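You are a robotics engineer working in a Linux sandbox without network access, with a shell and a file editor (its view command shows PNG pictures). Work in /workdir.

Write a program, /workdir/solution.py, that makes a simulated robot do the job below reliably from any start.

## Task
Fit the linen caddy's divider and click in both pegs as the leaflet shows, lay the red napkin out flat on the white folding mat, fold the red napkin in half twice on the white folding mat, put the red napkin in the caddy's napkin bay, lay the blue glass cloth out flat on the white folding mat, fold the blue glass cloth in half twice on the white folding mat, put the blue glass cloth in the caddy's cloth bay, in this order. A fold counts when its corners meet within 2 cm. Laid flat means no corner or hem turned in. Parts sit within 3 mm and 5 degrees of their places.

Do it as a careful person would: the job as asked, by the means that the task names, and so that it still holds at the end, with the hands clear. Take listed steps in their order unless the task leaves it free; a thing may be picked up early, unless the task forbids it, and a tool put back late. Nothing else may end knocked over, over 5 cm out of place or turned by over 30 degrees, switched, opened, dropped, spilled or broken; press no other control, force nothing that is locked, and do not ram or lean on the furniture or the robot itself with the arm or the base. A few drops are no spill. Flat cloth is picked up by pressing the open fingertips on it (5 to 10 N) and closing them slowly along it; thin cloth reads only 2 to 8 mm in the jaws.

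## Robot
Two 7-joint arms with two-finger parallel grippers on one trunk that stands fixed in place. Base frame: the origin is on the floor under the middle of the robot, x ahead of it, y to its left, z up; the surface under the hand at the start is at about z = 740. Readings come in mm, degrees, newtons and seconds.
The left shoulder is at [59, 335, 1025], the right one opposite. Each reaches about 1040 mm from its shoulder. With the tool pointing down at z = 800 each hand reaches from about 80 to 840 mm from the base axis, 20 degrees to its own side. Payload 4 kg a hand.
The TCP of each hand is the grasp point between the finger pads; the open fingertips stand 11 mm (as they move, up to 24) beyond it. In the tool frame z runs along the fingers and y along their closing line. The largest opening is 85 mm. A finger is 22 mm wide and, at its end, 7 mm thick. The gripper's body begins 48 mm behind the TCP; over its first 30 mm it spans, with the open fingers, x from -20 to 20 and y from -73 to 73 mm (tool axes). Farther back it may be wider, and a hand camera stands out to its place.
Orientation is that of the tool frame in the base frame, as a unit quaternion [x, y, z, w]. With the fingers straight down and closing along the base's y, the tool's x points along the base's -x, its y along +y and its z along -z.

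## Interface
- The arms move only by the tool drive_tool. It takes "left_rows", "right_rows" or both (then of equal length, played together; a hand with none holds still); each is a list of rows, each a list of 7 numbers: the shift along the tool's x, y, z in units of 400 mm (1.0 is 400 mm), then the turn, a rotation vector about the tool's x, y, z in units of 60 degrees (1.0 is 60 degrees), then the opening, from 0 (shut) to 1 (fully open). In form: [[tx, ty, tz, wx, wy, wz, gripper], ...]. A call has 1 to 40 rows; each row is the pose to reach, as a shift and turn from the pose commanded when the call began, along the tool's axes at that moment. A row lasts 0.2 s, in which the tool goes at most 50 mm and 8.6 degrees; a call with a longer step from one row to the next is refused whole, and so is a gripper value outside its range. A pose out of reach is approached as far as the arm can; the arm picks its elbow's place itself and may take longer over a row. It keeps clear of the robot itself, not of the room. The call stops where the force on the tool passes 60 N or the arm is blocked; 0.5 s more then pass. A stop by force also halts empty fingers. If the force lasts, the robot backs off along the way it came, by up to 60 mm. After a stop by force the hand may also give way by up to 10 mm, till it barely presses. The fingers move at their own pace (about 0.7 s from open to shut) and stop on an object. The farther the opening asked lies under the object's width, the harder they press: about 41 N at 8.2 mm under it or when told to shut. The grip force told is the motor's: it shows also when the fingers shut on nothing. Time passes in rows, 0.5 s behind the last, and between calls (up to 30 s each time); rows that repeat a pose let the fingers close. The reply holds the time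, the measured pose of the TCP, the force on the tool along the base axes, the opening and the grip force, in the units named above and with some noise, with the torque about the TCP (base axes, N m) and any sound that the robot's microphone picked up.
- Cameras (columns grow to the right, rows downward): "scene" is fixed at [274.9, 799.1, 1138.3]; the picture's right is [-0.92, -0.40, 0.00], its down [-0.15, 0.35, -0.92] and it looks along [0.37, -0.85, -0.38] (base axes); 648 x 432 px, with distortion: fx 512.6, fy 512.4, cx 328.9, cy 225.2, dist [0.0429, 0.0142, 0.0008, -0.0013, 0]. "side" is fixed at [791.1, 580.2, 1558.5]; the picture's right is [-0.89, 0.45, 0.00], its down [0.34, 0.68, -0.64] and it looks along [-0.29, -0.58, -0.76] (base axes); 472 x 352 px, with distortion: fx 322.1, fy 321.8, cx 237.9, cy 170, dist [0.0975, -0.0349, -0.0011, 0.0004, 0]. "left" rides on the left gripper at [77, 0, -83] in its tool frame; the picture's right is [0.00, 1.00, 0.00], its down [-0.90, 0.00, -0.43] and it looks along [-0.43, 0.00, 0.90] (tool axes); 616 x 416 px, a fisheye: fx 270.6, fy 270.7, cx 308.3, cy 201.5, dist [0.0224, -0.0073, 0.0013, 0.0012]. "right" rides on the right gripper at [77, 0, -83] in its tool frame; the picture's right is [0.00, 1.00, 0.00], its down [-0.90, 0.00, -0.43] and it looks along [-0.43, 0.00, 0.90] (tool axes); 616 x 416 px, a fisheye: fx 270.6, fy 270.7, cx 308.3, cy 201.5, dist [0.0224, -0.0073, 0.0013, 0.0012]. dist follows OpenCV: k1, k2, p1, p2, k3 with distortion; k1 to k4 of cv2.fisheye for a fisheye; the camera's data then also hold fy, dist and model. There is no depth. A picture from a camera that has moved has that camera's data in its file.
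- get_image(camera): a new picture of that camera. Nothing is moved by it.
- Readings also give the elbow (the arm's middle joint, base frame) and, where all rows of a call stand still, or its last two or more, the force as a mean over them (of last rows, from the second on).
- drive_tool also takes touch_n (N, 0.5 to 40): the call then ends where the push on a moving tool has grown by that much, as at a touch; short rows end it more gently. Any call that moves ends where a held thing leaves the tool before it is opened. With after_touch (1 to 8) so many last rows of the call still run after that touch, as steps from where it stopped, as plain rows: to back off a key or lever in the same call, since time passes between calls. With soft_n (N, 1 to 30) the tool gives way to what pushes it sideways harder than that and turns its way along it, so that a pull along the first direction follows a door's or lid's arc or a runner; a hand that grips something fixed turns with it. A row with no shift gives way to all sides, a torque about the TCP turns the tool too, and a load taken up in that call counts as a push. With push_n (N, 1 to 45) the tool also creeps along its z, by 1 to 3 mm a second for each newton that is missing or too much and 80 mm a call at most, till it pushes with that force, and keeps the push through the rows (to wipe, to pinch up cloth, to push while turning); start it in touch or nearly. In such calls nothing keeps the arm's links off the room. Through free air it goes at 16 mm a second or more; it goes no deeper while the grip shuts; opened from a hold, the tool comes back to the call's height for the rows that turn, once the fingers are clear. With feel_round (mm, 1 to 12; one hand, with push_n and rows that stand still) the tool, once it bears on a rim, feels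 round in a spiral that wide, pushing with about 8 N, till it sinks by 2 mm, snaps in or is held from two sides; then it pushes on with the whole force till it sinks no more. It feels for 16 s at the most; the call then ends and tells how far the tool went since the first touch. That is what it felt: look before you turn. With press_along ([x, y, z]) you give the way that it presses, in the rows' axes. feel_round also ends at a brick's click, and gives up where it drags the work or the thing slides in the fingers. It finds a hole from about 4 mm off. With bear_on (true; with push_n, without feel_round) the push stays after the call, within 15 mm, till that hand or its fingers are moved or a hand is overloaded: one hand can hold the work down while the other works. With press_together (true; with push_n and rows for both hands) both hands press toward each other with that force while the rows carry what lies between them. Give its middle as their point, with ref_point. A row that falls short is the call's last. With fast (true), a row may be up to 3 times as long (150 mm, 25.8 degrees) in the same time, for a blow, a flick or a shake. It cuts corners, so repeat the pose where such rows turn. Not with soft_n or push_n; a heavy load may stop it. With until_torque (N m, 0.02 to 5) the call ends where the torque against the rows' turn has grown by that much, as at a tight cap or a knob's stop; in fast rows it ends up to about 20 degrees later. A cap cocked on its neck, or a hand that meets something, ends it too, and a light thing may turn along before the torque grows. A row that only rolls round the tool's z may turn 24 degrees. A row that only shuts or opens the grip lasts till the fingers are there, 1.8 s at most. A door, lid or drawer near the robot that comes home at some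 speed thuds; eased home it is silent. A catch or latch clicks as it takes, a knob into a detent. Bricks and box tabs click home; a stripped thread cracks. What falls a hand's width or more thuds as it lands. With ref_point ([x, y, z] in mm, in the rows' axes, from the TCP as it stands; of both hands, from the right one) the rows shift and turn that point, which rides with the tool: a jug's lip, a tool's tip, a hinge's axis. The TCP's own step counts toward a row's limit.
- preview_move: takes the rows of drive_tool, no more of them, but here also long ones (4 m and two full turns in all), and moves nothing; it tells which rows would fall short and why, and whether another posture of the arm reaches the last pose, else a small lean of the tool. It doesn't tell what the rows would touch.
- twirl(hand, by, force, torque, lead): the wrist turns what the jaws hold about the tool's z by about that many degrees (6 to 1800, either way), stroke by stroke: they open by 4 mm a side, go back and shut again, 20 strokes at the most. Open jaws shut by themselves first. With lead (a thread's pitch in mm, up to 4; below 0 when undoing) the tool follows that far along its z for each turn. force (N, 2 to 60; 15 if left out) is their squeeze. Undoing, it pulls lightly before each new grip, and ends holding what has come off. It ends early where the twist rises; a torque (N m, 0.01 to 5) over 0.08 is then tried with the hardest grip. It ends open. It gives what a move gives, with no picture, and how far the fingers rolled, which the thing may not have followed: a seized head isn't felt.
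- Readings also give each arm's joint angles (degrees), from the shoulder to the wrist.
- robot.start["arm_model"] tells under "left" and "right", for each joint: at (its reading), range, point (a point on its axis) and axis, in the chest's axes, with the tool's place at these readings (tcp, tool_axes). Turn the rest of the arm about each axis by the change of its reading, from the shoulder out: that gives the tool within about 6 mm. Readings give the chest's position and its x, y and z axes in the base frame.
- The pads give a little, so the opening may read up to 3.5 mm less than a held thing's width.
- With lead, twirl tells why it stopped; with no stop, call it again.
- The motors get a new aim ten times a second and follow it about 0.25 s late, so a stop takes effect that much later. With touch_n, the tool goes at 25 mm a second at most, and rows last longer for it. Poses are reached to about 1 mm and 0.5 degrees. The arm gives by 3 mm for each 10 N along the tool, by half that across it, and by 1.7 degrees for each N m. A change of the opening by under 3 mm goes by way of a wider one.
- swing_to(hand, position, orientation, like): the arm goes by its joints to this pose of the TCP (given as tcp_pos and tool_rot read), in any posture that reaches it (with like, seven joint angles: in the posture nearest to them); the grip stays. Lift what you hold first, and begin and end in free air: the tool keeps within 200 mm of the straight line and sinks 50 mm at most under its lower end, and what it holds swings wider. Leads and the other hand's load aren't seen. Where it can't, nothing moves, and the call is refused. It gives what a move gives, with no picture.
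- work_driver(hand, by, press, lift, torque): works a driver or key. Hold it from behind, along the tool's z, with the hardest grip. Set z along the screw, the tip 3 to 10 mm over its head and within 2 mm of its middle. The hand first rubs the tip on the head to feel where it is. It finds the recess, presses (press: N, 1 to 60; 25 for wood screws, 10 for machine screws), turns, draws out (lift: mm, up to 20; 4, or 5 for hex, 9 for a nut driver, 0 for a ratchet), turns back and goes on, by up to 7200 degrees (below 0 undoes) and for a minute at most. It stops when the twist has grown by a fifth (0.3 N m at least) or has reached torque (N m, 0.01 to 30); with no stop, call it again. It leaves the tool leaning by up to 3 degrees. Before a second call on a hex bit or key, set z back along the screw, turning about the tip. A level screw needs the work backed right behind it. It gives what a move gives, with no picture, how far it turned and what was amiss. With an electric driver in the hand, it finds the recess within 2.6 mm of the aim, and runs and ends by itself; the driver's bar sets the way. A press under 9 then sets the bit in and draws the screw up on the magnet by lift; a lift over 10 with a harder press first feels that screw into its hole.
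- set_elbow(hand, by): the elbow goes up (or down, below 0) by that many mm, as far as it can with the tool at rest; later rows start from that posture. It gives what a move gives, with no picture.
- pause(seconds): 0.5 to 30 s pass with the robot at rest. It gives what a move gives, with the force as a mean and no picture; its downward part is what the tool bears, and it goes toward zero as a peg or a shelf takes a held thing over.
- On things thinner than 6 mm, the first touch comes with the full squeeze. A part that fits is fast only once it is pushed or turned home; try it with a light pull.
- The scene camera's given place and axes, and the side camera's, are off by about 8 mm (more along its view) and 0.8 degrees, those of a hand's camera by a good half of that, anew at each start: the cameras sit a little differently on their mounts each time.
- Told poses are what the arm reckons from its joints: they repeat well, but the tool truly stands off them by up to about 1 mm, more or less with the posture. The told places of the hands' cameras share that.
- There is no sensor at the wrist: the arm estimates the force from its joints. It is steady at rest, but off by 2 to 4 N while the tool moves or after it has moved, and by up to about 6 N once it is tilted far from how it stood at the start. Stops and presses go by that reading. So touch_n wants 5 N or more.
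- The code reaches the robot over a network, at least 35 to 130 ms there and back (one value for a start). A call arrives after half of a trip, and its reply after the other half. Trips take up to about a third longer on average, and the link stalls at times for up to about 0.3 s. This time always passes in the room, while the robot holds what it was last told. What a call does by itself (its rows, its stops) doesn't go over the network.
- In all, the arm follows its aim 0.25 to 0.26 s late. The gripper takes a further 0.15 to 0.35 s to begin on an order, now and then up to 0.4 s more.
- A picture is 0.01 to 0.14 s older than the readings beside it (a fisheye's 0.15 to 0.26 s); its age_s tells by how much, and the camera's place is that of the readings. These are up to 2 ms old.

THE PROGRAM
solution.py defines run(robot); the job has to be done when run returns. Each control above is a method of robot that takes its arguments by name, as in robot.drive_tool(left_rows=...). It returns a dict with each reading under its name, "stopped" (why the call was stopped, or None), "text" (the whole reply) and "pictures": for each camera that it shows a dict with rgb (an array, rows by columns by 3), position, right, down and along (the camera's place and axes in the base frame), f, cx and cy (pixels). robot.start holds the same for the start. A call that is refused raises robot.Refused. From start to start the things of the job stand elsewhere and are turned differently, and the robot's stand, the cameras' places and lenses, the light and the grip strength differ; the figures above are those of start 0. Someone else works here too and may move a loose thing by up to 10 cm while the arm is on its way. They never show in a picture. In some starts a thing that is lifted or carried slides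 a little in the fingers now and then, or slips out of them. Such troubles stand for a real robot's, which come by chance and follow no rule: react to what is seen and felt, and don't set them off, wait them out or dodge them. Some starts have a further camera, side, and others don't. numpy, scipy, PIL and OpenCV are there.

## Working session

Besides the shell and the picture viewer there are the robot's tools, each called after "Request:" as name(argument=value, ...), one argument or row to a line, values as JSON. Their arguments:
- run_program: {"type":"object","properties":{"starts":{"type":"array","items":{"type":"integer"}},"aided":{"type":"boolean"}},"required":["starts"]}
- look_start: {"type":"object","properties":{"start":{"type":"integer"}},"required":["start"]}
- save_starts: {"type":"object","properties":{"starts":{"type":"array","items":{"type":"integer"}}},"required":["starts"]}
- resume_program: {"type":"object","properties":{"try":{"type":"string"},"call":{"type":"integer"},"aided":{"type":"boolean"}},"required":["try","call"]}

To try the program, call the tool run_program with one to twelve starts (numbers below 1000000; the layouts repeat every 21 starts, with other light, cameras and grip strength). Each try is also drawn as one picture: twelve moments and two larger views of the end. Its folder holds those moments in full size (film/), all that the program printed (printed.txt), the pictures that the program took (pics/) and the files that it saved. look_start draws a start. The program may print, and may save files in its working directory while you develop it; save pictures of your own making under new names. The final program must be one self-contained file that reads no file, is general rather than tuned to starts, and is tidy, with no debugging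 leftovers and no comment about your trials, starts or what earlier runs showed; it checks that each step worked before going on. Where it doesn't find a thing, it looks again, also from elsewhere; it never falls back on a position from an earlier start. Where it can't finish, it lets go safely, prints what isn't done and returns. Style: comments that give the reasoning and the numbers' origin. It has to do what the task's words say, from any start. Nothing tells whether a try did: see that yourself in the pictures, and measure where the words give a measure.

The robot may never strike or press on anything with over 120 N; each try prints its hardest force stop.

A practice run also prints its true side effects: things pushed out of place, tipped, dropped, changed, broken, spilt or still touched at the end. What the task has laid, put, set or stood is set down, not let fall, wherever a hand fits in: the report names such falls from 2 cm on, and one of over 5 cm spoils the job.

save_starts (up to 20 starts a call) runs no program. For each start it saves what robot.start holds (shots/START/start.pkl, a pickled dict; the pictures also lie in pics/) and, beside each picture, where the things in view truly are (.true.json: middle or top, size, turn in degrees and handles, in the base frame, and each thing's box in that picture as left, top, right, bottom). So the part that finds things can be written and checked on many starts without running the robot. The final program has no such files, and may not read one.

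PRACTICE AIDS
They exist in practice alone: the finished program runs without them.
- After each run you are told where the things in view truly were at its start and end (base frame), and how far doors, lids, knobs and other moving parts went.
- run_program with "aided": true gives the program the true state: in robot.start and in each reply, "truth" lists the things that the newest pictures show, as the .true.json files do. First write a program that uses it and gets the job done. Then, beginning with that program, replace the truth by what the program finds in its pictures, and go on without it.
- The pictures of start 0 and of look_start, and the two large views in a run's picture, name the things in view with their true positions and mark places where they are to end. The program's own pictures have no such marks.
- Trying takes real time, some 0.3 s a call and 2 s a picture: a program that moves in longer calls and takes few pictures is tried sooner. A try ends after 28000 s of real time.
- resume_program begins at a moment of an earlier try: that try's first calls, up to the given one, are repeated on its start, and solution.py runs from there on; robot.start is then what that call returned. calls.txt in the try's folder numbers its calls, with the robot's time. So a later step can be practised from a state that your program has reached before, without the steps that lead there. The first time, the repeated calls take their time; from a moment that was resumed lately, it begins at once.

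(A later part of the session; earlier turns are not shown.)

```bash
cd /workdir && cat src/20_motion.py src/50_bench.py
```

```text
# ---------------------------------------------------------------- arms

TIP = 23.5  # the fingertips' distance beyond the TCP at openings up to 40 mm
CAMERA = np.array([77.0, 0.0, -83.0])  # a hand camera's place in its tool frame


def finger_reach(opening):
    """The same at any opening: each finger swings on a 57 mm link, which leaves 11 mm when wide open."""
    return TIP - 56.7 + np.sqrt(57 ** 2 - (opening / 2 - 6) ** 2)


class Setback(Exception):
    """A step went wrong; the hands let go, and it is tried again from a new look."""


class Unreached(Setback):
    """An arm can't go the way that was asked."""


def clearance(place, axes, opening, obstacles):
    """The least distance from the hand to obstacles, given as (one end, other end, radius, top)."""
    gap = opening / 2
    sections = [(11, gap, TIP), (11, gap + 7, TIP), (11, gap + 8, 10), (12, gap + 9, 2), (12, gap + 10, -5), (16, gap + 18, -12),
                (18, gap + 22, -20), (19, gap + 27, -33), (20, gap + 32, -48), (20, 0, -48), (38, 45, -78), (38, 0, -78)]
    points = np.array([(a * x, b * y, z) for x, y, z in sections for a in (-1, 1) for b in (-1, 1)]
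                      + [CAMERA + (x, y, z) for x in (-14, 14) for y in (-20, 20) for z in (-14, 14)])
    points = points @ np.swapaxes(axes, -1, -2) + place[..., None, :]
    least = np.full(place.shape[:-1], np.inf)
    for one, other, radius, top in obstacles:
        line, offsets = (other - one)[:2], (points - one)[..., :2]
        share = np.clip(offsets @ line / (line @ line + 1e-9), 0, 1)
        beside = length(offsets - share[..., None] * line) - radius
        least = np.minimum(least, np.maximum(beside, points[..., 2] - top).min(-1))
    return least


class ArmModel:
    """The joint chain of robot.start['arm_model'], used to judge reach and to name postures."""

    def __init__(self, model, chest, chest_axes):
        axes = np.array(chest_axes, float).T
        self.points = np.array(model['point']) @ axes.T + chest
        self.axes = unit(np.array(model['axis']) @ axes.T)
        self.rest = np.array(model['at'], float)
        self.limits = np.array(model['range'], float)
        self.tcp = axes @ model['tcp'] + chest
        self.tool = axes @ np.array(model['tool_axes']).T
        self.shoulder = at(self.points[0], self.points[1][2])
        self.upper = np.linalg.norm(self.points[3] - self.points[1])
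        self.fore = np.linalg.norm(self.points[5] - self.points[3])
        self.hand = np.linalg.norm(self.tcp - self.points[5])

    def forward(self, angles):
        """Tool place, tool axes and Jacobian (mm and radians) at these joint angles."""
        rot, shift, points, axes = np.eye(3), np.zeros(3), [], []
        steps = Rotation.from_rotvec(self.axes * np.radians(angles - self.rest)[:, None]).as_matrix()
        for point, axis, step in zip(self.points, self.axes, steps):
            points.append(rot @ point + shift)
            axes.append(rot @ axis)
            shift = shift + rot @ (point - step @ point)
            rot = rot @ step
        tcp = rot @ self.tcp + shift
        return tcp, rot @ self.tool, np.r_[np.cross(axes, tcp - np.array(points)).T, np.array(axes).T]

    def posture(self, place, axes):
        """Elbow-up joint angles for a pose: the posture with the most room to every joint limit."""
        way = bearing(place - self.hand * axes[:, 2] - self.shoulder)
        angles = np.array([way * self.axes[0][2], 40.0, 0.0, 80.0, 0.0, 50.0, 0.0])
        weight = np.array([1, 1, 1, 300, 300, 300.0])
        for _ in range(60):
            tcp, rot, jacobian = self.forward(angles)
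            miss = np.r_[place - tcp, Rotation.from_matrix(axes @ rot.T).as_rotvec()] * weight
            if np.linalg.norm(miss) < 0.5:
                break
            jacobian = jacobian * weight[:, None]
            jacobian[:, 2] = 0  # the upper arm doesn't roll, which keeps the elbow on top
            step = np.degrees(jacobian.T @ np.linalg.solve(jacobian @ jacobian.T + 400 * np.eye(6), miss))
            angles = np.clip(angles + step * min(1, 25 / np.abs(step).max()), *self.limits.T)
        return angles

    def elbow(self, wrist):
        """Where the elbow is when it stays on top."""
        span, line = length(wrist - self.shoulder)[..., None], unit(wrist - self.shoulder)
        along = np.clip((self.upper ** 2 - self.fore ** 2 + span ** 2) / (2 * span), -self.upper, self.upper)
        return self.shoulder + along * line + np.sqrt(self.upper ** 2 - along ** 2) * unit(UP - line[..., 2:] * line)

    def wrist(self, place, axes):
        """The wrist's place and the angles of its three joints, the first of them without its sign."""
        wrist = place - self.hand * axes[..., 2]
        forearm = wrist - self.elbow(wrist)
        hinge = np.cross(axes[..., 2], forearm)
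        return (wrist, angle(hinge, np.cross(wrist - self.shoulder, UP)), angle(forearm, axes[..., 2]),
                np.degrees(np.arctan2((hinge * axes[..., 0]).sum(-1), (hinge * axes[..., 1]).sum(-1))))

    def slack(self, place, axes):
        """How comfortably poses are reached, in mm (a degree counts as 3 mm); below 0 they aren't."""
        wrist, twist, bend, roll = self.wrist(place, axes)
        span, trunk = length(wrist - self.shoulder), np.hypot(wrist[..., 0], np.maximum(wrist[..., 2] - self.shoulder[2], 0))
        ahead = ((self.elbow(wrist) - self.shoulder) * unit((wrist - self.shoulder) * [1, 1, 0])).sum(-1)
        # The elbow's limit of 145 degrees leaves a span of 245 mm, an upright upper arm and a straight
        # wrist are singular, and the two roll joints end at 175 degrees.
        return np.minimum.reduce([self.upper + self.fore - 10 - span, span - 265, trunk - 200, ahead - 50, 3 * (112 - bend),
                                  3 * (bend - 20), 3 * (160 - np.abs(roll)), 3 * (120 - twist)])

    def balls(self, place, axes):
        """The arm at a pose as balls (x, y, z, radius): fingers, knuckles, camera, hand and links."""
        hand = np.array([(0, 20, 10, 14), (0, -20, 10, 14), (0, 32, -35, 22), (0, -32, -35, 22), (*CAMERA, 25)]
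                        + [(0, 0, -z, 45) for z in range(100, 311, 70)], float)
        hand[:, :3] = hand[:, :3] @ axes.T + place
        elbow = self.elbow(hand[-1, :3])
        links = np.r_[np.linspace(hand[-1, :3], elbow, 6), np.linspace(elbow, self.shoulder, 7)]
        return np.r_[hand, np.insert(links, 3, 48, axis=1)]

    def outward(self, place):
        return unit(at(np.asarray(place) - self.shoulder, 0))

    def unwound(self, yaw, place):
        """A yaw as the last joint has to reach it: its dead zone is with the camera toward the shoulder."""
        way = bearing(self.outward(place))
        return way + wrap(yaw - way)

    def eased(self, points, axes, ahead=0.0):
        """These axes, leaned as little as it takes to bring the spot `ahead` of the TCP to all of the points."""
        leans = np.arange(-48, 49, 4.0)
        turned = turn(np.cross(self.outward(points[-1]), UP), leans) @ axes
        slack = np.min([self.slack(point - ahead * turned[..., 2], turned) for point in points], 0)
        return turned[np.argmax(np.minimum(slack, 5) - 0.2 * np.abs(leans))]

    def easy(self, point, yaw, ahead=0.0, liked=0.0):
        """The pose nearest to upright that brings the spot `ahead` of the TCP to a point with room to spare."""
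        def pose(lean):
            axes = leaning(yaw, lean * self.outward(point))
            return point - ahead * axes[:, 2], axes
        return pose(max(np.arange(-45, 66, 3.0), key=lambda a: min(self.slack(*pose(a)), 25) - 0.1 * abs(a - liked)))


class Robot:
    """The robot's controls in terms of poses in the base frame; openings are in mm."""

    FULL = 85.0

    def __init__(self, robot):
        self.api = robot
        self.state = dict(robot.start)
        chest = np.array(self.state['chest position'], float)
        self.arm = {h: ArmModel(self.state['arm_model'][h], chest, self.state['chest axes']) for h in HANDS}
        self.asked = {h: min(self.FULL, self.opening(h)) for h in HANDS}
        self.empty = {h: 0.0 for h in HANDS}  # what the jaws read when shut on nothing
        self.snaps = 0  # how many the microphone has picked up

    def place(self, hand):
        return np.array(self.state[hand + '_tcp_pos'], float)

    def axes(self, hand):
        return Rotation.from_quat(self.state[hand + '_tool_rot']).as_matrix()

    def opening(self, hand):
        return float(self.state[hand + '_opening'])

    def force(self, hand):
        return np.array(self.state[hand + '_contact_force'], float)

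    def tips(self, hand):
        return self.place(hand) + TIP * self.axes(hand)[:, 2]

    def holding(self, hand, least=0.45):
        """Cloth that is about to slide out adds 0.7 mm to what empty jaws read, a whole layer 1.5 mm."""
        return self.asked[hand] == 0 and self.opening(hand) > self.empty[hand] + least

    def gap(self, left, right):
        """The room between the two arms at these poses."""
        a, b = self.arm['left'].balls(*left[:2]), self.arm['right'].balls(*right[:2])
        return (length(a[:, None, :3] - b[:, :3]) - a[:, 3:] - b[:, 3]).min()

    def note(self, reply):
        self.state.update(reply)
        self.snaps += 'snap' in str(reply.get('heard'))
        return reply

    def pause(self, seconds):
        return self.note(self.api.pause(seconds=seconds))

    def raise_elbows(self, hands):
        """Turns of the tool swing the elbow out, and then the wrist runs into its limits. True if one had to rise."""
        sunk = {h: self.arm[h].elbow(self.place(h) - self.arm[h].hand * self.axes(h)[:, 2])[2] - self.state[h + '_elbow'][2] for h in hands}
        for hand in hands:
            if sunk[hand] > 20:
                t0 = self.state['time_s']  #DEV
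                self.note(self.api.set_elbow(hand=hand, by=float(sunk[hand])))
                print('   elbow', hand, round(sunk[hand]), 'dt %.1f' % (self.state['time_s'] - t0), np.round(self.state[hand + '_joint angles']).astype(int).tolist())  #DEV
        return max(sunk.values()) > 20

    def picture(self, camera):
        return self.note(self.api.get_image(camera=camera))['pictures'][camera]

    def rows(self, paths):
        """drive_tool's rows for lists of (place, axes, opening), for one hand or both together."""
        rows = {}
        for hand, path in paths.items():
            place, axes = self.place(hand), self.axes(hand)
            rows[hand + '_rows'] = [[*(axes.T @ (p - place) / 400).tolist(),
                                     *(np.degrees(Rotation.from_matrix(axes.T @ r).as_rotvec()) / 60).tolist(),
                                     float(np.clip((width or 0) / self.FULL, 0, 1))] for p, r, width in path]
        return rows

    def reaches(self, paths):
        """Whether the robot itself finds that these poses can be passed in turn."""
        reply = self.api.preview_move(**self.rows(paths))
        if 'every row is in reach' not in reply['text']: print('  PREVIEW', reply['text'][:260].replace('\n', ' | '))  #DEV
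        return 'every row is in reach' in reply['text']

    def drive(self, paths, **options):
        reply = self.note(self.api.drive_tool(**self.rows(paths), **options))
        self.asked.update({hand: path[-1][2] for hand, path in paths.items()})
        reply['short'] = any('out of reach' in key for key in reply)
        if reply['short']: print('SHORT', [(k, v) for k, v in reply.items() if 'out of reach' in k], {h[0]: np.round(reply[h + '_joint angles']).astype(int).tolist() for h in paths})  #DEV
        return reply

    @staticmethod
    def between(start, goal, count, arm=None):
        """Rows from one pose to the next. The yaw goes the short way, or as the last joint of `arm` allows."""
        (yaw0, lean0), (yaw1, lean1) = yaw_and_lean(start[1]), yaw_and_lean(goal[1])
        if arm is None or abs(wrap(yaw1 - yaw0)) < 30:
            yaw1 = yaw0 + wrap(yaw1 - yaw0)
        else:
            yaw0, yaw1 = arm.unwound(yaw0, start[0]), arm.unwound(yaw1, goal[0])
        return [(start[0] + (goal[0] - start[0]) * s, leaning(yaw0 + (yaw1 - yaw0) * s, lean0 + (lean1 - lean0) * s),
                 goal[2]) for s in np.arange(1, count + 1) / count]

    @staticmethod
    def longest_row(start, rows, step):
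        """The longest of these rows as a share of what a row may be (8.6 degrees, less a margin)."""
        return max(max(np.linalg.norm(b[0] - a[0]) / step, np.degrees(Rotation.from_matrix(a[1].T @ b[1]).magnitude()) / 8.2)
                   for a, b in zip([start] + rows, rows))

    def go(self, ways, step=45.0, rest=0, **options):
        """Move through waypoints (place, axes, opening) on straight lines; None keeps a value.

        Two hands pass their waypoints together. `rest` rows stand still at the end."""
        now = {h: self.pose(h) for h in ways}
        legs = []
        for leg in zip(*ways.values()):
            now = {h: tuple(old if new is None else new for old, new in zip(now[h], point))
                   for h, point in zip(ways, leg)}
            legs.append(now)
        raised = False
        while True:
            now = first = {h: self.pose(h) for h in ways}
            rows = []
            for index, goals in enumerate(legs):
                count = 1
                while True:
                    part = {h: self.between(now[h], goals[h], count) for h in ways}
                    excess = max(self.longest_row(now[h], part[h], step) for h in ways)
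                    if excess <= 1:
                        break
                    count = int(np.ceil(count * excess))
                rows += [(index, {h: part[h][k] for h in ways}) for k in range(count)]
                now = goals
            rows += rows[-1:] * rest
            # A call has 40 rows at most, and a turn vector is unique only below 180 degrees.
            count = next((k for k, (_, row) in enumerate(rows[:40]) if any(
                Rotation.from_matrix(first[h][1].T @ row[h][1]).magnitude() > np.radians(170) for h in ways)), 40)
            held = [h for h in HANDS if self.holding(h)]
            reply = self.drive({h: [row[h] for _, row in rows[:count]] for h in ways}, **options)
            if 'left the tool' in (reply['stopped'] or ''):
                # Cloth that only brushed the fingers ends a call too, so it is the jaws that tell.
                self.drive({h: [self.pose(h)] * 3 for h in held or ways})
                if any(self.asked[h] == 0 and not self.holding(h) for h in held):
                    raise Setback('it slid from the fingers')
                print('  (left the tool, going on)')  #DEV
            elif reply['stopped'] and 'touch_n' not in options:
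                raise Setback(reply['stopped'])
            elif reply['short'] and any(length(self.place(h) - legs[-1][h][0]) > 6 for h in ways):
                if raised or not self.raise_elbows(ways):
                    raise Unreached('a pose is out of reach')
                raised = True
            elif count >= len(rows) or reply['stopped'] or reply['short']:
                return reply
            reached = min(range(len(rows[:count])), key=lambda k: sum(
                length(rows[k][1][h][0] - self.place(h)) + 100 * np.linalg.norm(rows[k][1][h][1] - self.axes(h)) for h in ways))
            legs = legs[rows[min(reached + 1, len(rows) - 1)][0]:]

    def move(self, hand, place=None, axes=None, opening=None, **options):
        place = None if place is None else np.asarray(place, float)
        return self.go({hand: [(place, axes, opening)]}, **options)

    def pose(self, hand):
        return self.place(hand), self.axes(hand), self.asked[hand]

    def route(self, hand, goal, level):
        """Waypoints up to a level, across and down to a goal, leaned as little as the arm's reach demands."""
        arm, start = self.arm[hand], self.pose(hand)
        goal = tuple(old if new is None else new for old, new in zip(start, goal))
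        first, last = ((at(place, max(place[2], level)), axes, opening) for place, axes, opening in (start, goal))
        return [(place, arm.eased([place], axes), opening)
                for place, axes, opening in [first] + self.between(first, last, 5, arm)] + [goal]

    def travel(self, goals, rest=0, level=880.0):
        """Take hands to poses (place, axes, opening) over the top of everything on the table."""
        routes = {h: self.route(h, goal, level) for h, goal in goals.items()}
        orders = [[tuple(routes)]] + [[HANDS[:1], HANDS[1:]], [HANDS[1:], HANDS[:1]]] * (len(routes) == 2)

        def room(order):
            now, least = {h: self.pose(h) for h in HANDS}, 35
            for hands, k in itertools.product(order, range(7)):
                now.update({h: routes[h][k] for h in hands})
                least = min(least, self.gap(now['left'], now['right']))
            return least

        try:
            if any(self.wound(h) for h in routes):
                raise Unreached('an arm is wound up')
            for hands in max(orders, key=room):
                self.go({h: routes[h] for h in hands}, rest=rest)
            return
        except Setback as trouble:
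            print('travel:', trouble)  #DEV
            if not isinstance(trouble, Unreached):
                raise
        # The straight way leads past a joint's end or the other arm, so each arm goes by its joints.
        for hand, route in routes.items():
            if self.place(hand)[2] < level:
                self.drive({hand: [(self.place(hand) + rise * UP, *self.pose(hand)[1:]) for rise in (40, 80, 120)]})
        for hand, route in routes.items():
            if not self.swing(hand, at(route[-2][0], max(route[-2][0][2], level + 60)), route[-2][1]):
                raise Setback('the %s arm finds no way' % hand)
        self.go({h: route[-1:] for h, route in routes.items()}, rest=rest)

    def wound(self, hand):
        """Whether the shoulder or the wrist has flipped over, which leaves their joints little room."""
        return np.abs(self.state[hand + '_joint angles'])[[0, 2, 4]].max() > 125

    def parked(self, hand):
        """A pose out to the hand's own side, clear of everything that the other arm does."""
        side = 1 if hand == 'left' else -1
        return np.array([470.0, side * 530, 960]), tool(side * 20, 10), None

    def viewing(self, hand, target, height, yaws=None, back=0.0):
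        """A pose whose camera looks at a target from `height`, from as little behind it as the arm allows."""
        arm = self.arm[hand]
        way = bearing(arm.outward(target))
        options = []
        for yaw in way + np.arange(-90, 91, 30) if yaws is None else yaws:
            for behind in back + np.arange(0, 1.1 * height, 20):
                # At a lean of 17 degrees, straight down lies in the middle of the picture's free part.
                axes = tool(yaw, 17 + np.degrees(np.arctan2(behind, height)))
                place = target + height * UP - behind * heading(yaw) - axes @ CAMERA
                options.append((min(arm.slack(place, axes), 20) - 0.05 * behind - 0.02 * abs(wrap(yaw - way)), place, axes))
        return (*max(options, key=lambda option: option[0])[1:], None if self.holding(hand) else self.FULL)

    def push(self, hand, force, **options):
        """Push straight down from where the hand is."""
        return self.drive({hand: [self.pose(hand)] * 3}, push_n=force,
                          press_along=(self.axes(hand).T @ -UP).tolist(), **options)

    def swing(self, hand, place, axes):
        """Go by the joints into the elbow-up posture; False if the robot finds no way."""
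        try:
            self.note(self.api.swing_to(hand=hand, position=[float(v) for v in place],
                                        orientation=Rotation.from_matrix(axes).as_quat().tolist(),
                                        like=self.arm[hand].posture(np.asarray(place, float), axes).tolist()))
        except self.api.Refused as e:
            print('swing refused', e)  #DEV
            return False
        return True



# ---------------------------------------------------------------- the workplace

class Bench:
    """The robot, its cameras and what is known of the table."""

    def __init__(self, robot):
        self.bot = Robot(robot)
        self.eyes = Eyes(self.bot)
        self.mat = None  # the middle of its top
        self.mat_axes = None
        self.caddy = None
        self.pegged = []  # the colours of the pegs that are in
        self.holder = []  # as obstacles
        self.overview = []

    def survey(self):
        """Look over the table from three sides with each hand: it shows the things and calibrates the cameras."""
        bot, eyes = self.bot, self.eyes
        posts = {'left': np.array([480.0, 200, 1010]), 'right': np.array([480.0, -230, 1010])}
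        for hand in HANDS:
            # The arms may start wound up; a swing brings each into the elbow-up posture.
            if not bot.swing(hand, posts[hand], tool(0, 15)):
                bot.travel({hand: (posts[hand], tool(0, 15), None)})
        bot.go({h: [(None, None, 0)] for h in HANDS}, rest=3)
        bot.empty = {h: bot.opening(h) for h in HANDS}
        print('empty', bot.empty)  #DEV
        for yaw, lean in ((80, 40), (-80, 40), (0, 15)):
            bot.go({h: [(posts[h], tool(yaw, lean), bot.FULL)] for h in HANDS}, rest=2)
            for hand in HANDS:
                eyes.album[hand].append(eyes.noted(hand, bot.picture(hand)))
        for hand in HANDS:
            eyes.learn_mount(hand, posts[hand])
        taken = eyes.album['left'][-3:] + eyes.album['right'][-3:]
        mat = find_mat([eyes.corrected(cam) for cam in taken[1:4] + taken[5:]])
        if mat is None:
            raise Setback('the mat is not to be seen')
        self.mat, self.mat_axes = mat[:3], turn(UP, mat[3])
        for hand in HANDS:
            eyes.learn_tint(hand, self.mat)
        self.overview = [eyes.corrected(cam) for cam in taken]
        self.caddy = find_caddy(self.overview, self.mat + [0, 200, 0], 450)
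        if self.caddy is None:
            self.search_caddy()

    def alone(self, hand):
        """Park the other hand."""
        other = HANDS[hand == 'left']
        if np.linalg.norm(self.bot.place(other) - self.bot.parked(other)[0]) > 20:
            self.bot.travel({other: self.bot.parked(other)})

    def search_caddy(self, hand='left'):
        self.alone(hand)
        for along, aside in ((0, 380), (200, 380), (-120, 380), (0, 200)):
            target = self.mat + [along, aside, 0]
            found = find_caddy([self.eyes.view(hand, target, 330)], target, 350, self.pegged)
            if found:
                self.caddy = found
                return
        raise Setback("the caddy's sockets are not to be seen")

    def measure_caddy(self, hand='left'):
        """Look straight down on the sockets. Returns the picture."""
        self.alone(hand)
        for _ in range(2):
            target = (self.caddy.socket('red') + self.caddy.socket('blue')) / 2
            cam = self.eyes.view(hand, target, 220, yaws=bearing(self.caddy.x) + np.array([90, -90]), learn=not self.bot.holding(hand))
            found = find_caddy([cam], target, 250, self.pegged)
            if found:
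                self.caddy = found
                caddy_probe(self)  #DEV
                return cam
            self.search_caddy(hand)
        raise Setback("the caddy's sockets are not to be seen")

    def obstacles(self):
        return self.caddy.obstacles() + self.holder

    def on_mat(self, x, y, z=MAT_TOP):
        return at(self.mat + self.mat_axes @ [x, y, 0], z)

    def floor(self, point):
        """The height of what a thing at this place lies on."""
        if np.all(np.abs(self.caddy.local(point)[:2]) < [194, 97]):
            return CADDY_FLOOR
        return MAT_TOP if np.all(np.abs((point - self.mat) @ self.mat_axes)[:2] < MAT_HALF) else TABLE
```

```bash
cd /workdir && cat src/79_parts.py | sed -n 1,414p
```

```text
# ---------------------------------------------------------------- loose parts

HANDOVER = np.array([540.0, 0, 900])
PEG_OPENING = 38.0  # 8 mm to spare on each side of a cap


def set_down(bench):
    """After a setback: put a part that is still held down on the mat, and lift the hands clear.

    Returns where the part is likely to be."""
    bot = bench.bot
    around = min((bot.tips(h) for h in HANDS), key=lambda tips: tips[2])
    for hand in sorted(HANDS, key=lambda h: (bot.holding(h), -bot.opening(h))):
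        if bot.holding(hand) and not all(bot.holding(h) for h in HANDS):
            bench.alone(hand)
            place, axes = bot.arm[hand].easy(bench.on_mat(0, 0, MAT_TOP + 60), yaw_and_lean(bot.axes(hand))[0], TIP)
            bot.travel({hand: (place, axes, None)})
            bot.move(hand, place - 60 * UP, step=6, touch_n=8)
            around = bot.tips(hand)
        if bot.place(hand)[2] < 880 or bot.holding(hand):
            place, axes, opening = bot.place(hand), bot.axes(hand), min(bot.opening(hand) + 14, bot.FULL)
            bot.drive({hand: [(place - back * axes[:, 2], axes, opening) for back in (0, 0, 0, 30, 60)]})
    return around


def rake(bench, point):
    """Slide a part that the fingers can't get round away from the walls beside it."""
    paths = point + np.array([heading(a) for a in range(0, 360, 20)])[:, None] * np.arange(6, 55, 8)[:, None]
    room = clearance(paths + TIP * UP, tool(0), 0, bench.obstacles())
    path = paths[np.argmax(np.minimum(room, 25).sum(1))]
    nudge(bench, [(path[0], path[-1] - path[0])], unit(path[-1] - path[0]), 6)


def press_home(bench, hand, top, force):
    """Press on a part's top with the shut fingertips. Returns by how much it then stands higher than told."""
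    bot = bench.bot
    axes = bot.arm[hand].easy(top, yaw_and_lean(bot.axes(hand))[0], TIP)[1]
    place = touching(top, axes)
    bot.go({hand: [(bot.place(hand) + 35 * UP, None, None), (place + 28 * UP, axes, 0), (place + 16 * UP, axes, 0)]}, rest=2)
    bot.move(hand, place - 8 * UP, step=4, touch_n=force)
    excess = (bot.place(hand) - place)[2]
    print('pressed %.1f' % excess)  #DEV
    bot.move(hand, place + 40 * UP)
    return excess


# ---------------------------------------------------------------- divider

def arch_grip(middle, plate, lean):
    """The hand's pose on the divider's arch. The fingers reach 20 mm down, to 5 mm over its middle."""
    axes = plate @ tool(0, lean)
    return middle + 5 * plate[:, 2] - TIP * axes[:, 2], axes


def in_slot(caddy, rise=0, shift=0, tilt=0):
    """The divider's middle and axes over its seat. A tilt turns it about the bottom corner that comes lowest."""
    plate, corner = np.array([caddy.y, -caddy.x, UP]).T, np.array([np.copysign(94, tilt), 0, -25])
    tilted = plate @ turn([0, 1, 0], tilt)
    return caddy.middle + (25 + rise) * UP + shift * caddy.y + (plate - tilted) @ corner, tilted


def slot_slack(bench, hand, lean, tilt=0):
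    return min(bench.bot.arm[hand].slack(*arch_grip(*in_slot(bench.caddy, *pose), lean)) for pose in ((0,), (55,), (40, 0, tilt)))


def from_two_sides(bench, point, height, back):
    """Two pictures of a point, by the hand that gets at it more easily."""
    def yaws(hand):
        return [bearing(bench.bot.arm[hand].outward(point)) + side * np.array([35, 20, 50, 80]) for side in (1, -1)]

    def merit(hand):
        slack = min(bench.bot.arm[hand].slack(*bench.bot.viewing(hand, point, height, each, back)[:2]) for each in yaws(hand))
        return min(slack, 15) + 5 * (SIDE[hand] * point[1] > 0)

    hand = max(HANDS, key=merit)
    bench.alone(hand)
    return [bench.eyes.view(hand, point, height, yaws=each, back=back) for each in yaws(hand)]


def locate_divider(bench):
    """The divider's pose on its holder, from close by; None if it doesn't stand there."""
    rough = find_divider(bench.overview, bench.on_mat(230, 0), 160, ON_HOLDER)
    target, way = (bench.on_mat(230, 0), bearing(bench.mat_axes[:, 0])) if rough is None else (rough[:3], rough[3] - 90)
    bench.alone('right')
    pose = find_divider([bench.eyes.view('right', target, 190, yaws=[way], back=120, learn=True)], target, 150, ON_HOLDER)
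    if pose is not None:
        along, behind = heading(pose[3]), heading(pose[3] - 90)
        bench.holder = [(pose[:3] - 17 * behind - 75 * along, pose[:3] - 17 * behind + 75 * along, 35, HOLDER_TOP),
                        (pose[:3] - 78 * along, pose[:3] + 78 * along, 12, HOLDER_TOP + 14)]
    return pose


def seek_divider(bench, around):
    """The pose of a divider that has been dropped near a point, or has slid on from there."""
    for target in [at(around, MAT_TOP), bench.caddy.middle, bench.mat, bench.on_mat(280, 120), bench.on_mat(250, -150)]:
        pose = find_divider(from_two_sides(bench, target, 280, 60), target, 200, ANY_LIE + ON_HOLDER)
        if pose is not None and any(length((pose[:3] - (one + other) / 2)[:2]) < 35 for one, other, *_ in bench.holder[1:]):
            standing = locate_divider(bench)
            if standing is not None:
                return standing
        if pose is not None:
            pose, score = fitted(DIVIDER_SHAPE, from_two_sides(bench, pose[:3], 190, 70), 'grey', [pose], (3, 3, 3, 2, 2, 6))
            print('divider close', pose.round(1), round(score, 2))  #DEV
            if score > 0.5:
                return pose
    raise Setback('the divider is not to be seen')


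def take_standing(bench, pose):
    """Grip the upright divider by its arch. Returns the hand and its lean along the plate."""
    bot = bench.bot
    plate = pose_axes(pose) @ turn(UP, 180 * (heading(pose[3]) @ bench.caddy.y < 0))

    def hand_at(lean, pitch):
        return arch_grip(pose[:3], plate @ turn([1, 0, 0], -pitch), lean)

    def merit(hand, lean, pitch):
        place, axes = hand_at(lean, pitch)
        slack = min(slot_slack(bench, hand, lean), *(bot.arm[hand].slack(place + rise * UP, axes) for rise in (0, 55)))
        return min(slack, 5) - 0.02 * abs(lean - 15) - 0.6 * pitch - (hand == 'left')

    # Leaning along the plate is free. Pitching rocks the holder, so it is only for a far-off divider.
    hand, lean, pitch = max(itertools.product(HANDS, range(-20, 46, 5), range(0, 13, 2)), key=lambda option: merit(*option))
    print('divider', hand, 'lean', lean, 'pitch', pitch, 'merit %.0f' % merit(hand, lean, pitch))  #DEV
    place, axes = hand_at(lean, pitch)
    if clearance(place, axes, 22, bench.caddy.obstacles()[:4]) < 0:
        rake(bench, pose[:3] + 25 * UP)
        raise Setback('the fingers could not get round the divider')
    bench.alone(hand)
    bot.travel({hand: (place + 45 * UP, axes, 22)}, rest=2)
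    # Seen edge on, a divider that has been moved meanwhile leaves bare table.
    found, score = fitted(DIVIDER_SHAPE, [bench.eyes.look(hand)], 'grey', [pose], (3, 0, 0, 1, 0, 0))
    print('hover', found.round(1), round(score, 2))  #DEV
    if score < 0.2:
        raise Setback('the divider is not where it was')
    bot.go({hand: [(place, axes, 22)] * 2 + [(place, axes, 0)]}, step=25, rest=3)
    if not 2 < bot.opening(hand) < 7:
        raise Setback('the fingers missed the divider')
    bot.move(hand, place + 45 * UP, step=12)
    return hand, lean


def take_lying(bench, pose):
    """Pick the divider up across its width and hand it over, arch up. Returns like take_standing()."""
    bot, options = bench.bot, []
    for giver, facing, lean in itertools.product(HANDS, (0, 180), range(-20, 21, 10)):
        # Held out with its length ahead and rolled by 45 degrees, it offers each hand an easy way in.
        plate, held = pose_axes(pose), turn([1, 0, 0], 45 * SIDE[giver])
        plate = plate @ turn(UP, 180 * (plate[2, 1] * SIDE[giver] < 0))
        axes = turn([1, 0, 0], -90 * SIDE[giver]) @ tool(facing, lean)
        # It is gripped 52 mm off its middle, which leaves the arch free. There it is 48 mm wide.
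        place = np.array([52, 0, -1.0]) - (finger_reach(48) - 1.5) * axes[:, 2] + 11 * abs(axes[1, 0]) * np.array([0, SIDE[giver], 0])
        first, last = (pose[:3] + plate @ place, plate @ axes), (HANDOVER + held @ place, held @ axes)
        slack = min(bot.arm[giver].slack(*each) for each in (first, (first[0] + 60 * UP, first[1]), last))
        room = clearance(*first, 62, bench.obstacles())
        options.append((min(slack, 10) + 5 * min(room - 1, 0) - 0.2 * abs(lean), min(slack, room), giver, first, last, held))
    _, room, giver, (place, axes), last, held = max(options, key=lambda option: option[0])
    print('lying: giver', giver, 'room %.0f' % room, 'tilt %.0f' % angle(axes[:, 2], -UP))  #DEV
    if room < 0 or abs(axes[2, 1]) > 0.35:
        rake(bench, pose[:3] + 40 * pose_axes(pose)[:, 0])
        raise Setback('the fingers could not get round the divider')
    taker = HANDS[giver == 'left']
    bench.alone(giver)
    bot.travel({giver: (place + 50 * UP, axes, 62)})
    bot.move(giver, place + 5 * UP, step=20, rest=1)
    # Only the fingers' last 3 mm get hold of a plate that lies flat, so they feel for the table.
    if pose[2] < bench.floor(pose[:3]) + 6:
        bot.move(giver, place - 8 * UP, step=3, touch_n=6)
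        place = bot.place(giver) + 2.5 * UP
    bot.go({giver: [(place, axes, 62), (place, axes, 0)]}, rest=3)
    print('across', bot.opening(giver), (bot.place(giver) - pose[:3]).round(1))  #DEV
    if not 40 < bot.opening(giver) < 53:
        raise Setback('the fingers missed the divider')
    bot.move(giver, place + 50 * UP, step=15)
    bot.travel({giver: (*last, None)}, level=HANDOVER[2])
    lean = max(range(0, 46, 5), key=lambda lean: min(slot_slack(bench, taker, lean), 5) - 0.02 * abs(lean - 15))
    place, axes = arch_grip(HANDOVER, held, lean)
    print('   taker lean', lean)  #DEV
    bot.travel({taker: (place + 70 * held[:, 2], axes, 24)}, level=HANDOVER[2])
    bot.go({taker: [(place, axes, 24), (place, axes, 0)]}, step=15, rest=3)
    print('handover', bot.opening(taker), bot.force(taker))  #DEV
    if not 2 < bot.opening(taker) < 7:
        raise Setback('the second hand missed the divider')
    bot.drive({giver: [(last[0] - back * last[1][:, 2], last[1], 66) for back in (0, 0, 0, 0, 20, 50, 90)]})
    bench.alone(taker)
    return taker, lean


def insert_divider(bench, hand, lean):
    """Lower the held divider into the slot and press it home."""
    bot = bench.bot

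    def hand_at(*pose):
        return *arch_grip(*in_slot(bench.caddy, *pose), lean), None

    # The rim is 36 mm over the floor; 30 mm more clear it even if the plate has turned in the fingers.
    bot.travel({hand: hand_at(66)}, rest=2, level=890)
    dev_drop(bench, hand, 'divider')  #DEV
    if not bot.holding(hand):
        raise Setback('it slid from the fingers')
    seen = find_caddy([bench.eyes.look(hand, learn=bench.caddy.middle)], bench.caddy.middle, 300)
    print('slot shift', seen and bench.caddy.local(seen.middle))  #DEV
    if seen is None or length(seen.middle - bench.caddy.middle) > 8:
        bench.measure_caddy(hand)
        bot.travel({hand: hand_at(66)}, level=890)
    else:
        bench.caddy = Caddy(*((seen.socket(colour) + bench.caddy.socket(colour)) / 2 for colour in ('red', 'blue')))
    # The plate has only 2 mm of play at each end, less than the cameras are sure of. So one end dips
    # in first and goes up to its wall, which the light caddy yields to; then the other end must fit.
    end = 1 if slot_slack(bench, hand, lean, 7) > -3 else -1
    bot.go({hand: [hand_at(44, -3.5 * end, 7 * end)]}, step=20, rest=1)
    bot.go({hand: [hand_at(27, -3.5 * end, 7 * end), hand_at(27, 6.5 * end, 7 * end), hand_at(27, 5 * end, 0),
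                   hand_at(-4, 4.5 * end, 0)]}, step=5, touch_n=10)
    seat = hand_at(0, 4.5 * end)[0]
    print('divider end', end, 'down to', (bot.place(hand) - seat).round(1), bot.state[hand + '_wrist_torque'])  #DEV
    # A plate that has slid down in the fingers leaves the hand a little high, one on the rim 18 mm or more.
    if bot.place(hand)[2] > seat[2] + 10:
        bot.push(hand, 10, feel_round=4)
        print('divider felt to', (bot.place(hand) - seat).round(1), bot.state['stopped'])  #DEV
        if bot.place(hand)[2] > seat[2] + 10:
            raise Setback("the divider won't go into its slot")
    bot.move(hand, opening=25, rest=1)
    bench.caddy = bench.caddy.shifted(at(bot.place(hand) - hand_at(0)[0], 0))
    return press_home(bench, hand, at(bench.caddy.middle, CADDY_FLOOR + 50), 14)


def divider_seated(bench):
    """Whether it shows in the slot from above; beside the slot's ribs it would be 6 mm off."""
    cam = bench.measure_caddy()
    seat = np.r_[in_slot(bench.caddy)[0], bearing(bench.caddy.y), 0, 0]
    pose, score = fitted(DIVIDER_SHAPE, [cam], 'grey', [seat], (3, 0, 0, 2, 0, 0))
    print('seated?', (pose - seat).round(1), round(score, 2))  #DEV
    return score > 0.35 and length((pose - seat)[:3]) + 1.6 * abs(pose[3] - seat[3]) < 4.5


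def fit_divider(bench):
    bench.measure_caddy()
    around = None
    for _ in range(7):
        try:
            pose = locate_divider(bench) if around is None else None
            if pose is None:
                pose = seek_divider(bench, bench.on_mat(230, 0) if around is None else around)
            probe(bench, 'divider', 'found')  #DEV
            hand, lean = (take_standing if pose_axes(pose)[2, 2] > 0.88 else take_lying)(bench, pose)
            around = bench.caddy.middle
            if insert_divider(bench, hand, lean) < 3 and divider_seated(bench):
                probe(bench, 'divider', 'done')  #DEV
                return
        except Setback as trouble:
            print('Fitting the divider: %s.' % trouble)
            lost = set_down(bench)
            around = None if around is None else lost
            bench.measure_caddy()
    raise Setback("the divider isn't in its slot")


# ---------------------------------------------------------------- pegs

def peg_grip(bench, pose, goal, point):
    """The best grip that takes a peg from one pose to another, `point` mm up its axis.

    Returns the least room that it leaves, the hand, and the hand's first and last pose."""
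    start, end = pose_axes(pose), pose_axes(goal)
    # The fingers close across the peg's axis, so a turn about the closing line stands it up.
    yaws = np.arange(0, 360, 15) if pose[4] != PEG_LYING else pose[3] + np.arange(0, 360, 180 if point else 90)
    yaws, leans, shifts = grid(yaws, np.arange(-45, 56, 5), (0, -5, 5)).T
    axes = tool(yaws, leans)
    # The peg sits 10 mm up the pads, unless that would put a finger's corner into the table.
    tips = pose[:3] + point * start[:, 2] + 10.5 * axes[..., 2] + shifts[:, None] * axes[..., 0]
    tips[:, 2] = np.maximum(tips[:, 2], bench.floor(pose[:3]) + 2 + 11 * np.abs(axes[:, 2, 0]))
    places = tips - TIP * axes[..., 2]
    turns = (turn(end[:, 2], np.arange(0, 360, 15)) @ end @ start.T)[:, None]
    ends, lasts = goal[:3] + (turns @ (places - pose[:3])[..., None])[..., 0], turns @ axes
    room = np.minimum(clearance(places, axes, PEG_OPENING, bench.obstacles()) - 1,
                      np.where((np.abs(lasts[..., 2, 1]) < 0.15) & (lasts[..., 2, 2] < -0.57), 5, -100))
    options = []
    for hand, arm in bench.bot.arm.items():
        merit, least = 3 * room - 0.5 * np.abs(shifts), room
        for place, rot in ((places, axes), (ends, lasts)):
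            slack = np.minimum(arm.slack(place, rot), arm.slack(place + 55 * UP, rot))
            lean = np.degrees(np.arcsin(rot[..., 2, 0]))
            merit = merit + (np.minimum(slack, 20) - 0.03 * np.abs(arm.wrist(place, rot)[3]) - 0.05 * np.abs(lean - 15)
                             - 0.3 * np.maximum(np.abs(lean - 5) - 35, 0))
            least = np.minimum(least, slack)
        merit = merit + 10 * np.minimum(least, 0)
        spin, k = np.unravel_index(merit.argmax(), merit.shape)
        options.append((merit[spin, k], least[spin, k], hand, (places[k], axes[k]), (ends[spin, k], lasts[spin, k])))
    return max(options, key=lambda option: option[0])[1:]


def locate_peg(bench, colour, around, ruled_out):
    """The peg's pose from close by. It is sought around a point first, or in the first pictures of the table."""
    ruled_out = ruled_out + [bench.caddy.socket(colour)]
    places = [around] + [bench.on_mat(x, y) for x, y in ((30, 300), (0, 0), (250, 120), (220, -150), (40, 520), (-50, -250))]
    for target in places:
        if target is None:
            pose = find_peg(bench.overview, colour, bench.on_mat(100, 50), 450, bench.floor, ruled_out)
        else:
            pose = find_peg(from_two_sides(bench, at(target, MAT_TOP), 290, 20), colour, target, 260, bench.floor, ruled_out)
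        if pose is not None:
            pose = find_peg(from_two_sides(bench, pose[:3], 190, 70), colour, pose, 130, bench.floor, ruled_out)
        if pose is not None:
            return pose
    return None


def take_peg(bench, colour, pose, hand, place, axes):
    bot = bench.bot
    bench.alone(hand)
    bot.travel({hand: (place + 45 * UP, axes, PEG_OPENING)}, rest=2)
    found, score = fitted(peg_silhouette, [bench.eyes.look(hand)], colour, [pose], (3, 3, 0, 0, 0, 0))
    print('  hover', (found - pose).round(1), round(score, 2))  #DEV
    if score < 0.25 or length((found - pose)[:2]) > 7:
        raise Setback('the %s peg is not where it was' % colour)
    bot.go({hand: [(place, axes, PEG_OPENING)] * 2 + [(place, axes, 0)]}, step=25, rest=3)
    if not 13 < bot.opening(hand) < 31:
        raise Setback('the fingers missed the %s peg' % colour)
    bot.move(hand, at(place, CADDY_RIM + 75), step=30)


def insert_peg(bench, colour, hand, offset, axes):
    """Feel the held peg into its socket. `offset` leads from the socket to the hand's last place.

    Returns whether it was heard to snap in."""
    bot = bench.bot
    for radius in (5, 8, 11):
        # 45 mm over its seat the stem clears the divider and the other peg, and the socket shows below it.
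        socket = bench.caddy.socket(colour)
        bot.travel({hand: (socket + offset + 45 * UP, axes, None)}, rest=2, level=860)
        dev_drop(bench, hand, colour)  #DEV
        shifts = [place - socket for _, place in spots(bench.eyes.look(hand), colour, socket, 40, CADDY_RIM, 4.5, True)]
        shift = min(shifts, key=length, default=None)
        print('  socket shift', shift)  #DEV
        if shift is None or length(shift) > 6:
            bench.measure_caddy(hand)
            socket = bench.caddy.socket(colour)
            bot.travel({hand: (socket + offset + 45 * UP, axes, None)}, level=860)
        else:
            socket = socket + shift / 2
        bot.move(hand, socket + offset + 16 * UP, step=20, rest=1)
        probe(bench, colour, 'above')  #DEV
        snaps = bot.snaps
        reply = bot.push(hand, 20, feel_round=radius)
        print('peg', (bot.place(hand) - socket - offset).round(1), reply.get('heard'), reply['stopped'])  #DEV
        if not bot.holding(hand):
            raise Setback('it slid from the fingers')
        if bot.snaps > snaps or (bot.place(hand) - socket - offset)[2] < 1.5:
            bot.move(hand, opening=PEG_OPENING, rest=1)
            return bot.snaps > snaps
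    raise Setback("the %s peg won't go into its socket" % colour)


def peg_seated(bench, colour, hand, snapped):
    """Press on the cap to feel its height. A peg that is wedged askew stands 2 mm high and is rocked home."""
    bot, top = bench.bot, at(bench.caddy.socket(colour), CADDY_RIM + 20)
    snaps, excess = bot.snaps, press_home(bench, hand, top, 18)
    if -3 < excess < 9 and (excess > 1.4 or not snapped and bot.snaps == snaps):
        place, axes = touching(top, bot.axes(hand)), bot.axes(hand)
        bot.move(hand, place + (excess + 3) * UP, step=20)
        circle = [place + excess * UP + min(a / 40, 4, (760 - a) / 40) * heading(a) for a in np.r_[0, 0, 0, 0:761:25]]
        bot.drive({hand: [(point, axes, 0) for point in circle]}, push_n=22, press_along=(axes.T @ -UP).tolist())
        print('rocked', bot.snaps - snaps)  #DEV
        excess = press_home(bench, hand, top, 18)
    return -3 < excess < (2 if snapped or bot.snaps > snaps else 1.2)


def fit_peg_home(bench, colour):
    bot, around, ruled_out, missed = bench.bot, None, [], []
    for _ in range(9):
        try:
            pose = locate_peg(bench, colour, around, ruled_out)
            if pose is None:
                # Nowhere to be seen, it has dropped into its socket or is stuck in it.
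                bench.alone('left')
                bot.travel({'left': (*bot.arm['left'].easy(bench.caddy.socket(colour) + 60 * UP, 0, TIP), 0)})
                if peg_seated(bench, colour, 'left', False):
                    return bench.pegged.append(colour)
                pose = np.r_[bench.caddy.socket(colour) + 8 * UP, 0, 0, 0]
            print('PEG', colour, pose.round(1)); probe(bench, colour, 'found')  #DEV
            around, socket = pose[:3], bench.caddy.socket(colour)
            room, hand, first, last = peg_grip(bench, pose, np.r_[socket + 6 * UP, 0, 0, 0], 11.5)
            print('  direct', hand, 'room %.0f' % room, 'lean %.0f to %.0f' % (lean_of(first[1]), lean_of(last[1])))  #DEV
            if room >= 0:
                take_peg(bench, colour, pose, hand, *first)
                snapped = insert_peg(bench, colour, hand, last[0] - socket, last[1])
                around = socket
                if peg_seated(bench, colour, hand, snapped):
                    probe(bench, colour, 'done')  #DEV
                    return bench.pegged.append(colour)
                continue
            # No single grip will do, so it goes to the mat first, with its cap toward the left shoulder if it lies.
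            goal = np.r_[bench.on_mat(-20, 60, MAT_TOP + 14), bearing(-bot.arm['left'].outward(bench.mat)), 0, 0]
            goal[[2, 4]] += (-4.3, PEG_LYING) if pose[4] else 0
            room, hand, first, last = peg_grip(bench, pose, goal, 0)
            print('  relay', hand, 'room %.0f' % room, 'lean %.0f to %.0f' % (lean_of(first[1]), lean_of(last[1])))  #DEV
            if room < 0:
                rake(bench, pose[:3] + (10 if pose[4] == PEG_LYING else 14) * UP)
                continue
            take_peg(bench, colour, pose, hand, *first)
            bot.travel({hand: (last[0] + 18 * UP, last[1], None)})
            bot.move(hand, last[0], step=5, touch_n=6)
            bot.go({hand: [(None, None, PEG_OPENING)] * 3 + [(last[0] + 50 * UP, None, None)]})
            around = goal[:3]
        except Setback as trouble:
            print('Fitting the %s peg: %s.' % (colour, trouble))
            # What escapes the fingers twice at one place is not the peg.
            ruled_out += [point for point in missed if length(point - around) < 3 and 'slid' not in str(trouble)]
            missed.append(around)
            around = set_down(bench)
            bench.measure_caddy()
    raise Setback("the %s peg isn't in its socket" % colour)
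```

```bash
cd /workdir && sed -n 1,206p src/40_find.py | grep -n "class Caddy" -A 60 | head -100; cat dev/e70.py; cat dev/fake.py
```

```text
111:class Caddy:
112-    """The caddy's frame, from its red and blue socket. x runs from red to blue, y toward the sockets."""
113-
114-    def __init__(self, red, blue):
115-        self.x = unit(at(blue - red, 0))
116-        self.y = np.cross(UP, self.x)
117-        self.middle = at((red + blue) / 2 - SOCKET_ASIDE * self.y, CADDY_FLOOR)
118-
119-    def socket(self, colour):
120-        return at(self.middle + SOCKET_ASIDE * self.y + self.x * SOCKET_ALONG * (1 if colour == 'blue' else -1), CADDY_RIM)
121-
122-    def bay(self, colour):
123-        """Napkins go beside the red socket and cloths beside the blue one, as the floor's lettering says."""
124-        return self.middle + self.x * BAY_ALONG * (1 if colour == 'blue' else -1)
125-
126-    def local(self, points):
127-        return (np.asarray(points) - self.middle) @ np.array([self.x, self.y, UP]).T
128-
129-    def shifted(self, shift):
130-        return Caddy(self.socket('red') + shift, self.socket('blue') + shift)
131-
132-    def obstacles(self):
133-        corners = [self.middle + 194.5 * a * self.x + 97.5 * b * self.y for a, b in ((-1, -1), (1, -1), (1, 1), (-1, 1))]
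134-        return [(corners[k - 1], corners[k], 2, CADDY_RIM) for k in range(4)] + [
135-            (self.middle - 94 * self.y, self.middle + 94 * self.y, 3, CADDY_FLOOR + 50)] + [
136-            (self.socket(colour), self.socket(colour), 15, CADDY_RIM + 20) for colour in ('red', 'blue')]
137-
138-
139-def find_caddy(pictures, centre, half, pegged=()):
140-    """The best red and blue pair at the sockets' spacing. Open sockets show a hole, pegged ones a cap."""
141-    pairs = []
142-    for cam in pictures:
143-        found = [spots(cam, colour, centre, half, *((CADDY_RIM + 12, 11, False) if colour in pegged else (CADDY_RIM, 4.5, True)))
144-                 for colour in ('red', 'blue')]
145-        for (one, red), (other, blue) in itertools.product(*found):
146-            miss = abs(np.linalg.norm((blue - red)[:2]) - 2 * SOCKET_ALONG)
147-            if miss < (12 if pegged else 6):
148-                pairs.append((min(one, other) - miss / 50, red, blue))
149-    if not pairs:
150-        return None
151-    score, red, blue = max(pairs, key=lambda pair: pair[0])
152-    print('sockets', round(score, 2), red.round(1), blue.round(1), len(pairs))  #DEV
153-    caddy = Caddy(red, blue)
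154-    # A hole shows its place better than a cap on its collar does.
155-    return caddy.shifted(red - caddy.socket('red')) if list(pegged) == ['blue'] else caddy
156-
157-
158-def find_divider(pictures, centre, half, lies):
159-    """The divider around a point, in one of several lies (height of its middle, pitch, roll)."""
160-    steps, seeds, yaws = np.arange(-half, half + 1, 7), [], np.arange(0, 360, 8)
161-    ring = np.array([0 * UP] + [80 * heading(a) for a in range(0, 360, 20)])
162-    for z, pitch, roll in lies:
163-        places = grid(centre[0] + steps, centre[1] + steps, z)
164-        grey = np.array([shown(cam, 'grey', places[:, None] + ring) for cam in pictures]) > 0.5
165-        # A steel table top has the same colour, but all around as well.
166-        places = places[grey[..., 0].any(0) & (grey[..., 1:].mean(2).max(0) < 0.3)]
167-        turns = grid(yaws[:23] if roll == 0 else yaws, pitch, roll)
168-        seeds += [np.r_[place, angles] for place in places for angles in turns]
169-    if not seeds:
170-        return None
171-    # One picture can't tell a tilt from a shift.
import traceback
def run(robot):
    k=START()//21; rng=np.random.default_rng(START())
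    if k%3==1: DROPS.append(('divider',[rng.uniform(-100,60),rng.uniform(-280,0),15],rng.uniform(-30,30),rng.choice([0,25,-20])))
    if k%3==2: DROPS.append(('blue',[rng.uniform(-120,0),rng.uniform(-250,-20),10],0)); DROPS.append(('red',[rng.uniform(-20,80),rng.uniform(-150,0),10],0))
    bench=Bench(robot)
    try:
        bench.survey(); print('T survey',bench.bot.state['time_s'])
        fit_divider(bench); print('T divider',bench.bot.state['time_s'])
        for c in ('blue','red'): fit_peg_home(bench,c); print('T',c,bench.bot.state['time_s'])
        bench.measure_caddy(); print('ALLDONE cpu %.0f'%time.process_time())
    except Setback as e: print('SETBACK', e)
    except Exception: print(traceback.format_exc())
"""A kinematic stand-in for the robot: checks that the planning code runs, and the poses' slack."""
import sys,pickle; sys.path.insert(0,'/workdir/dev')
import numpy as np, lib
from lib import *
from truths import truth as true_things
print=lib.print=lib._print
VERB=[True]
class Api:
    Refused=KeyError
    def __init__(s,start):
        s.start=pickle.load(open('/workdir/shots/%d/start.pkl'%start,'rb')); s.st=dict(s.start); s.worst=(1e9,1e9); s.bot=None
    def drive_tool(s,left_rows=None,right_rows=None,**k):
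        P={}
        for h,rows in (('left',left_rows),('right',right_rows)):
            p,R=np.array(s.st[h+'_tcp_pos']),Rotation.from_quat(s.st[h+'_tool_rot']).as_matrix()
            if rows is None: P[h]=[(p,R)]*40; continue
            P[h]=[(p+R@np.array(r[:3])*400,R@Rotation.from_rotvec(np.radians(np.array(r[3:6])*60)).as_matrix()) for r in rows]
            s.st[h+'_tcp_pos']=P[h][-1][0].tolist(); s.st[h+'_tool_rot']=Rotation.from_matrix(P[h][-1][1]).as_quat().tolist(); s.st[h+'_opening']=max(rows[-1][6]*85,2)
        sl=min(s.bot.arm[h].slack(*q) for h in P for q in P[h]); g=min(s.bot.gap(a,b) for a,b in zip(P['left'],P['right']))
        if sl<-10 and VERB[0]:
            import traceback
            h,k=min(((h,k) for h in P for k in range(len(P[h]))),key=lambda a:s.bot.arm[a[0]].slack(*P[a[0]][a[1]]))
            y,l=yaw_and_lean(P[h][k][1]); print('   slack',round(sl),h,k,len(P[h]),P[h][k][0].round(),round(y),l[:2].round(),[f.name+':%d'%f.lineno for f in traceback.extract_stack()[-5:-2]],s.bot.arm[h].posture(*P[h][k]).round())
        s.worst=(min(s.worst[0],sl),min(s.worst[1],g)); s.st['time_s']+=0.5+0.2*len(left_rows or right_rows)
        return dict(s.st,stopped=None)
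    def preview_move(s,**k): return dict(text='every row is in reach')
    def pause(s,seconds): return dict(s.st,stopped=None)
def fake(start):
    api=Api(start); b=Bench(api); api.bot=b.bot; t=true_things(start)
    b.mat=np.array(t['white folding mat']['top']); b.mat_axes=np.eye(3)
    b.caddy=Caddy(b.mat+[-61,399.2,38],b.mat+[139,399.2,38]); h=b.mat+[207,0,0]
    b.holder=[(h-[0,75,0],h+[0,75,0],35,HOLDER_TOP)]; b.colour='red'
    b.bot.raise_elbows=lambda hands:False; b.bot.wound=lambda h:False; home(b); return b,api
def home(b):
    api=b.bot.api
    for h,pose in (('left',b.bot.parked('left')),('right',b.bot.viewing('right',b.mat,330))):
        api.st[h+'_tcp_pos']=pose[0].tolist(); api.st[h+'_tool_rot']=Rotation.from_matrix(pose[1]).as_quat().tolist()
    b.bot.state.update(api.st); api.worst=(1e9,1e9)
def rect(b,x0,x1,y0,y1):
    c=[b.on_mat(*p,744) for p in ((x0,y0),(x1,y0),(x1,y1),(x0,y1))]
    return Outline(np.concatenate([np.linspace(c[k-1],c[k],100,endpoint=False) for k in range(4)]),True)

lib.mark=lambda *a:print('MOVE',a[1])
lib.stretch=lambda b,l:length(b.bot.tips('left')-b.bot.tips('right'))
```

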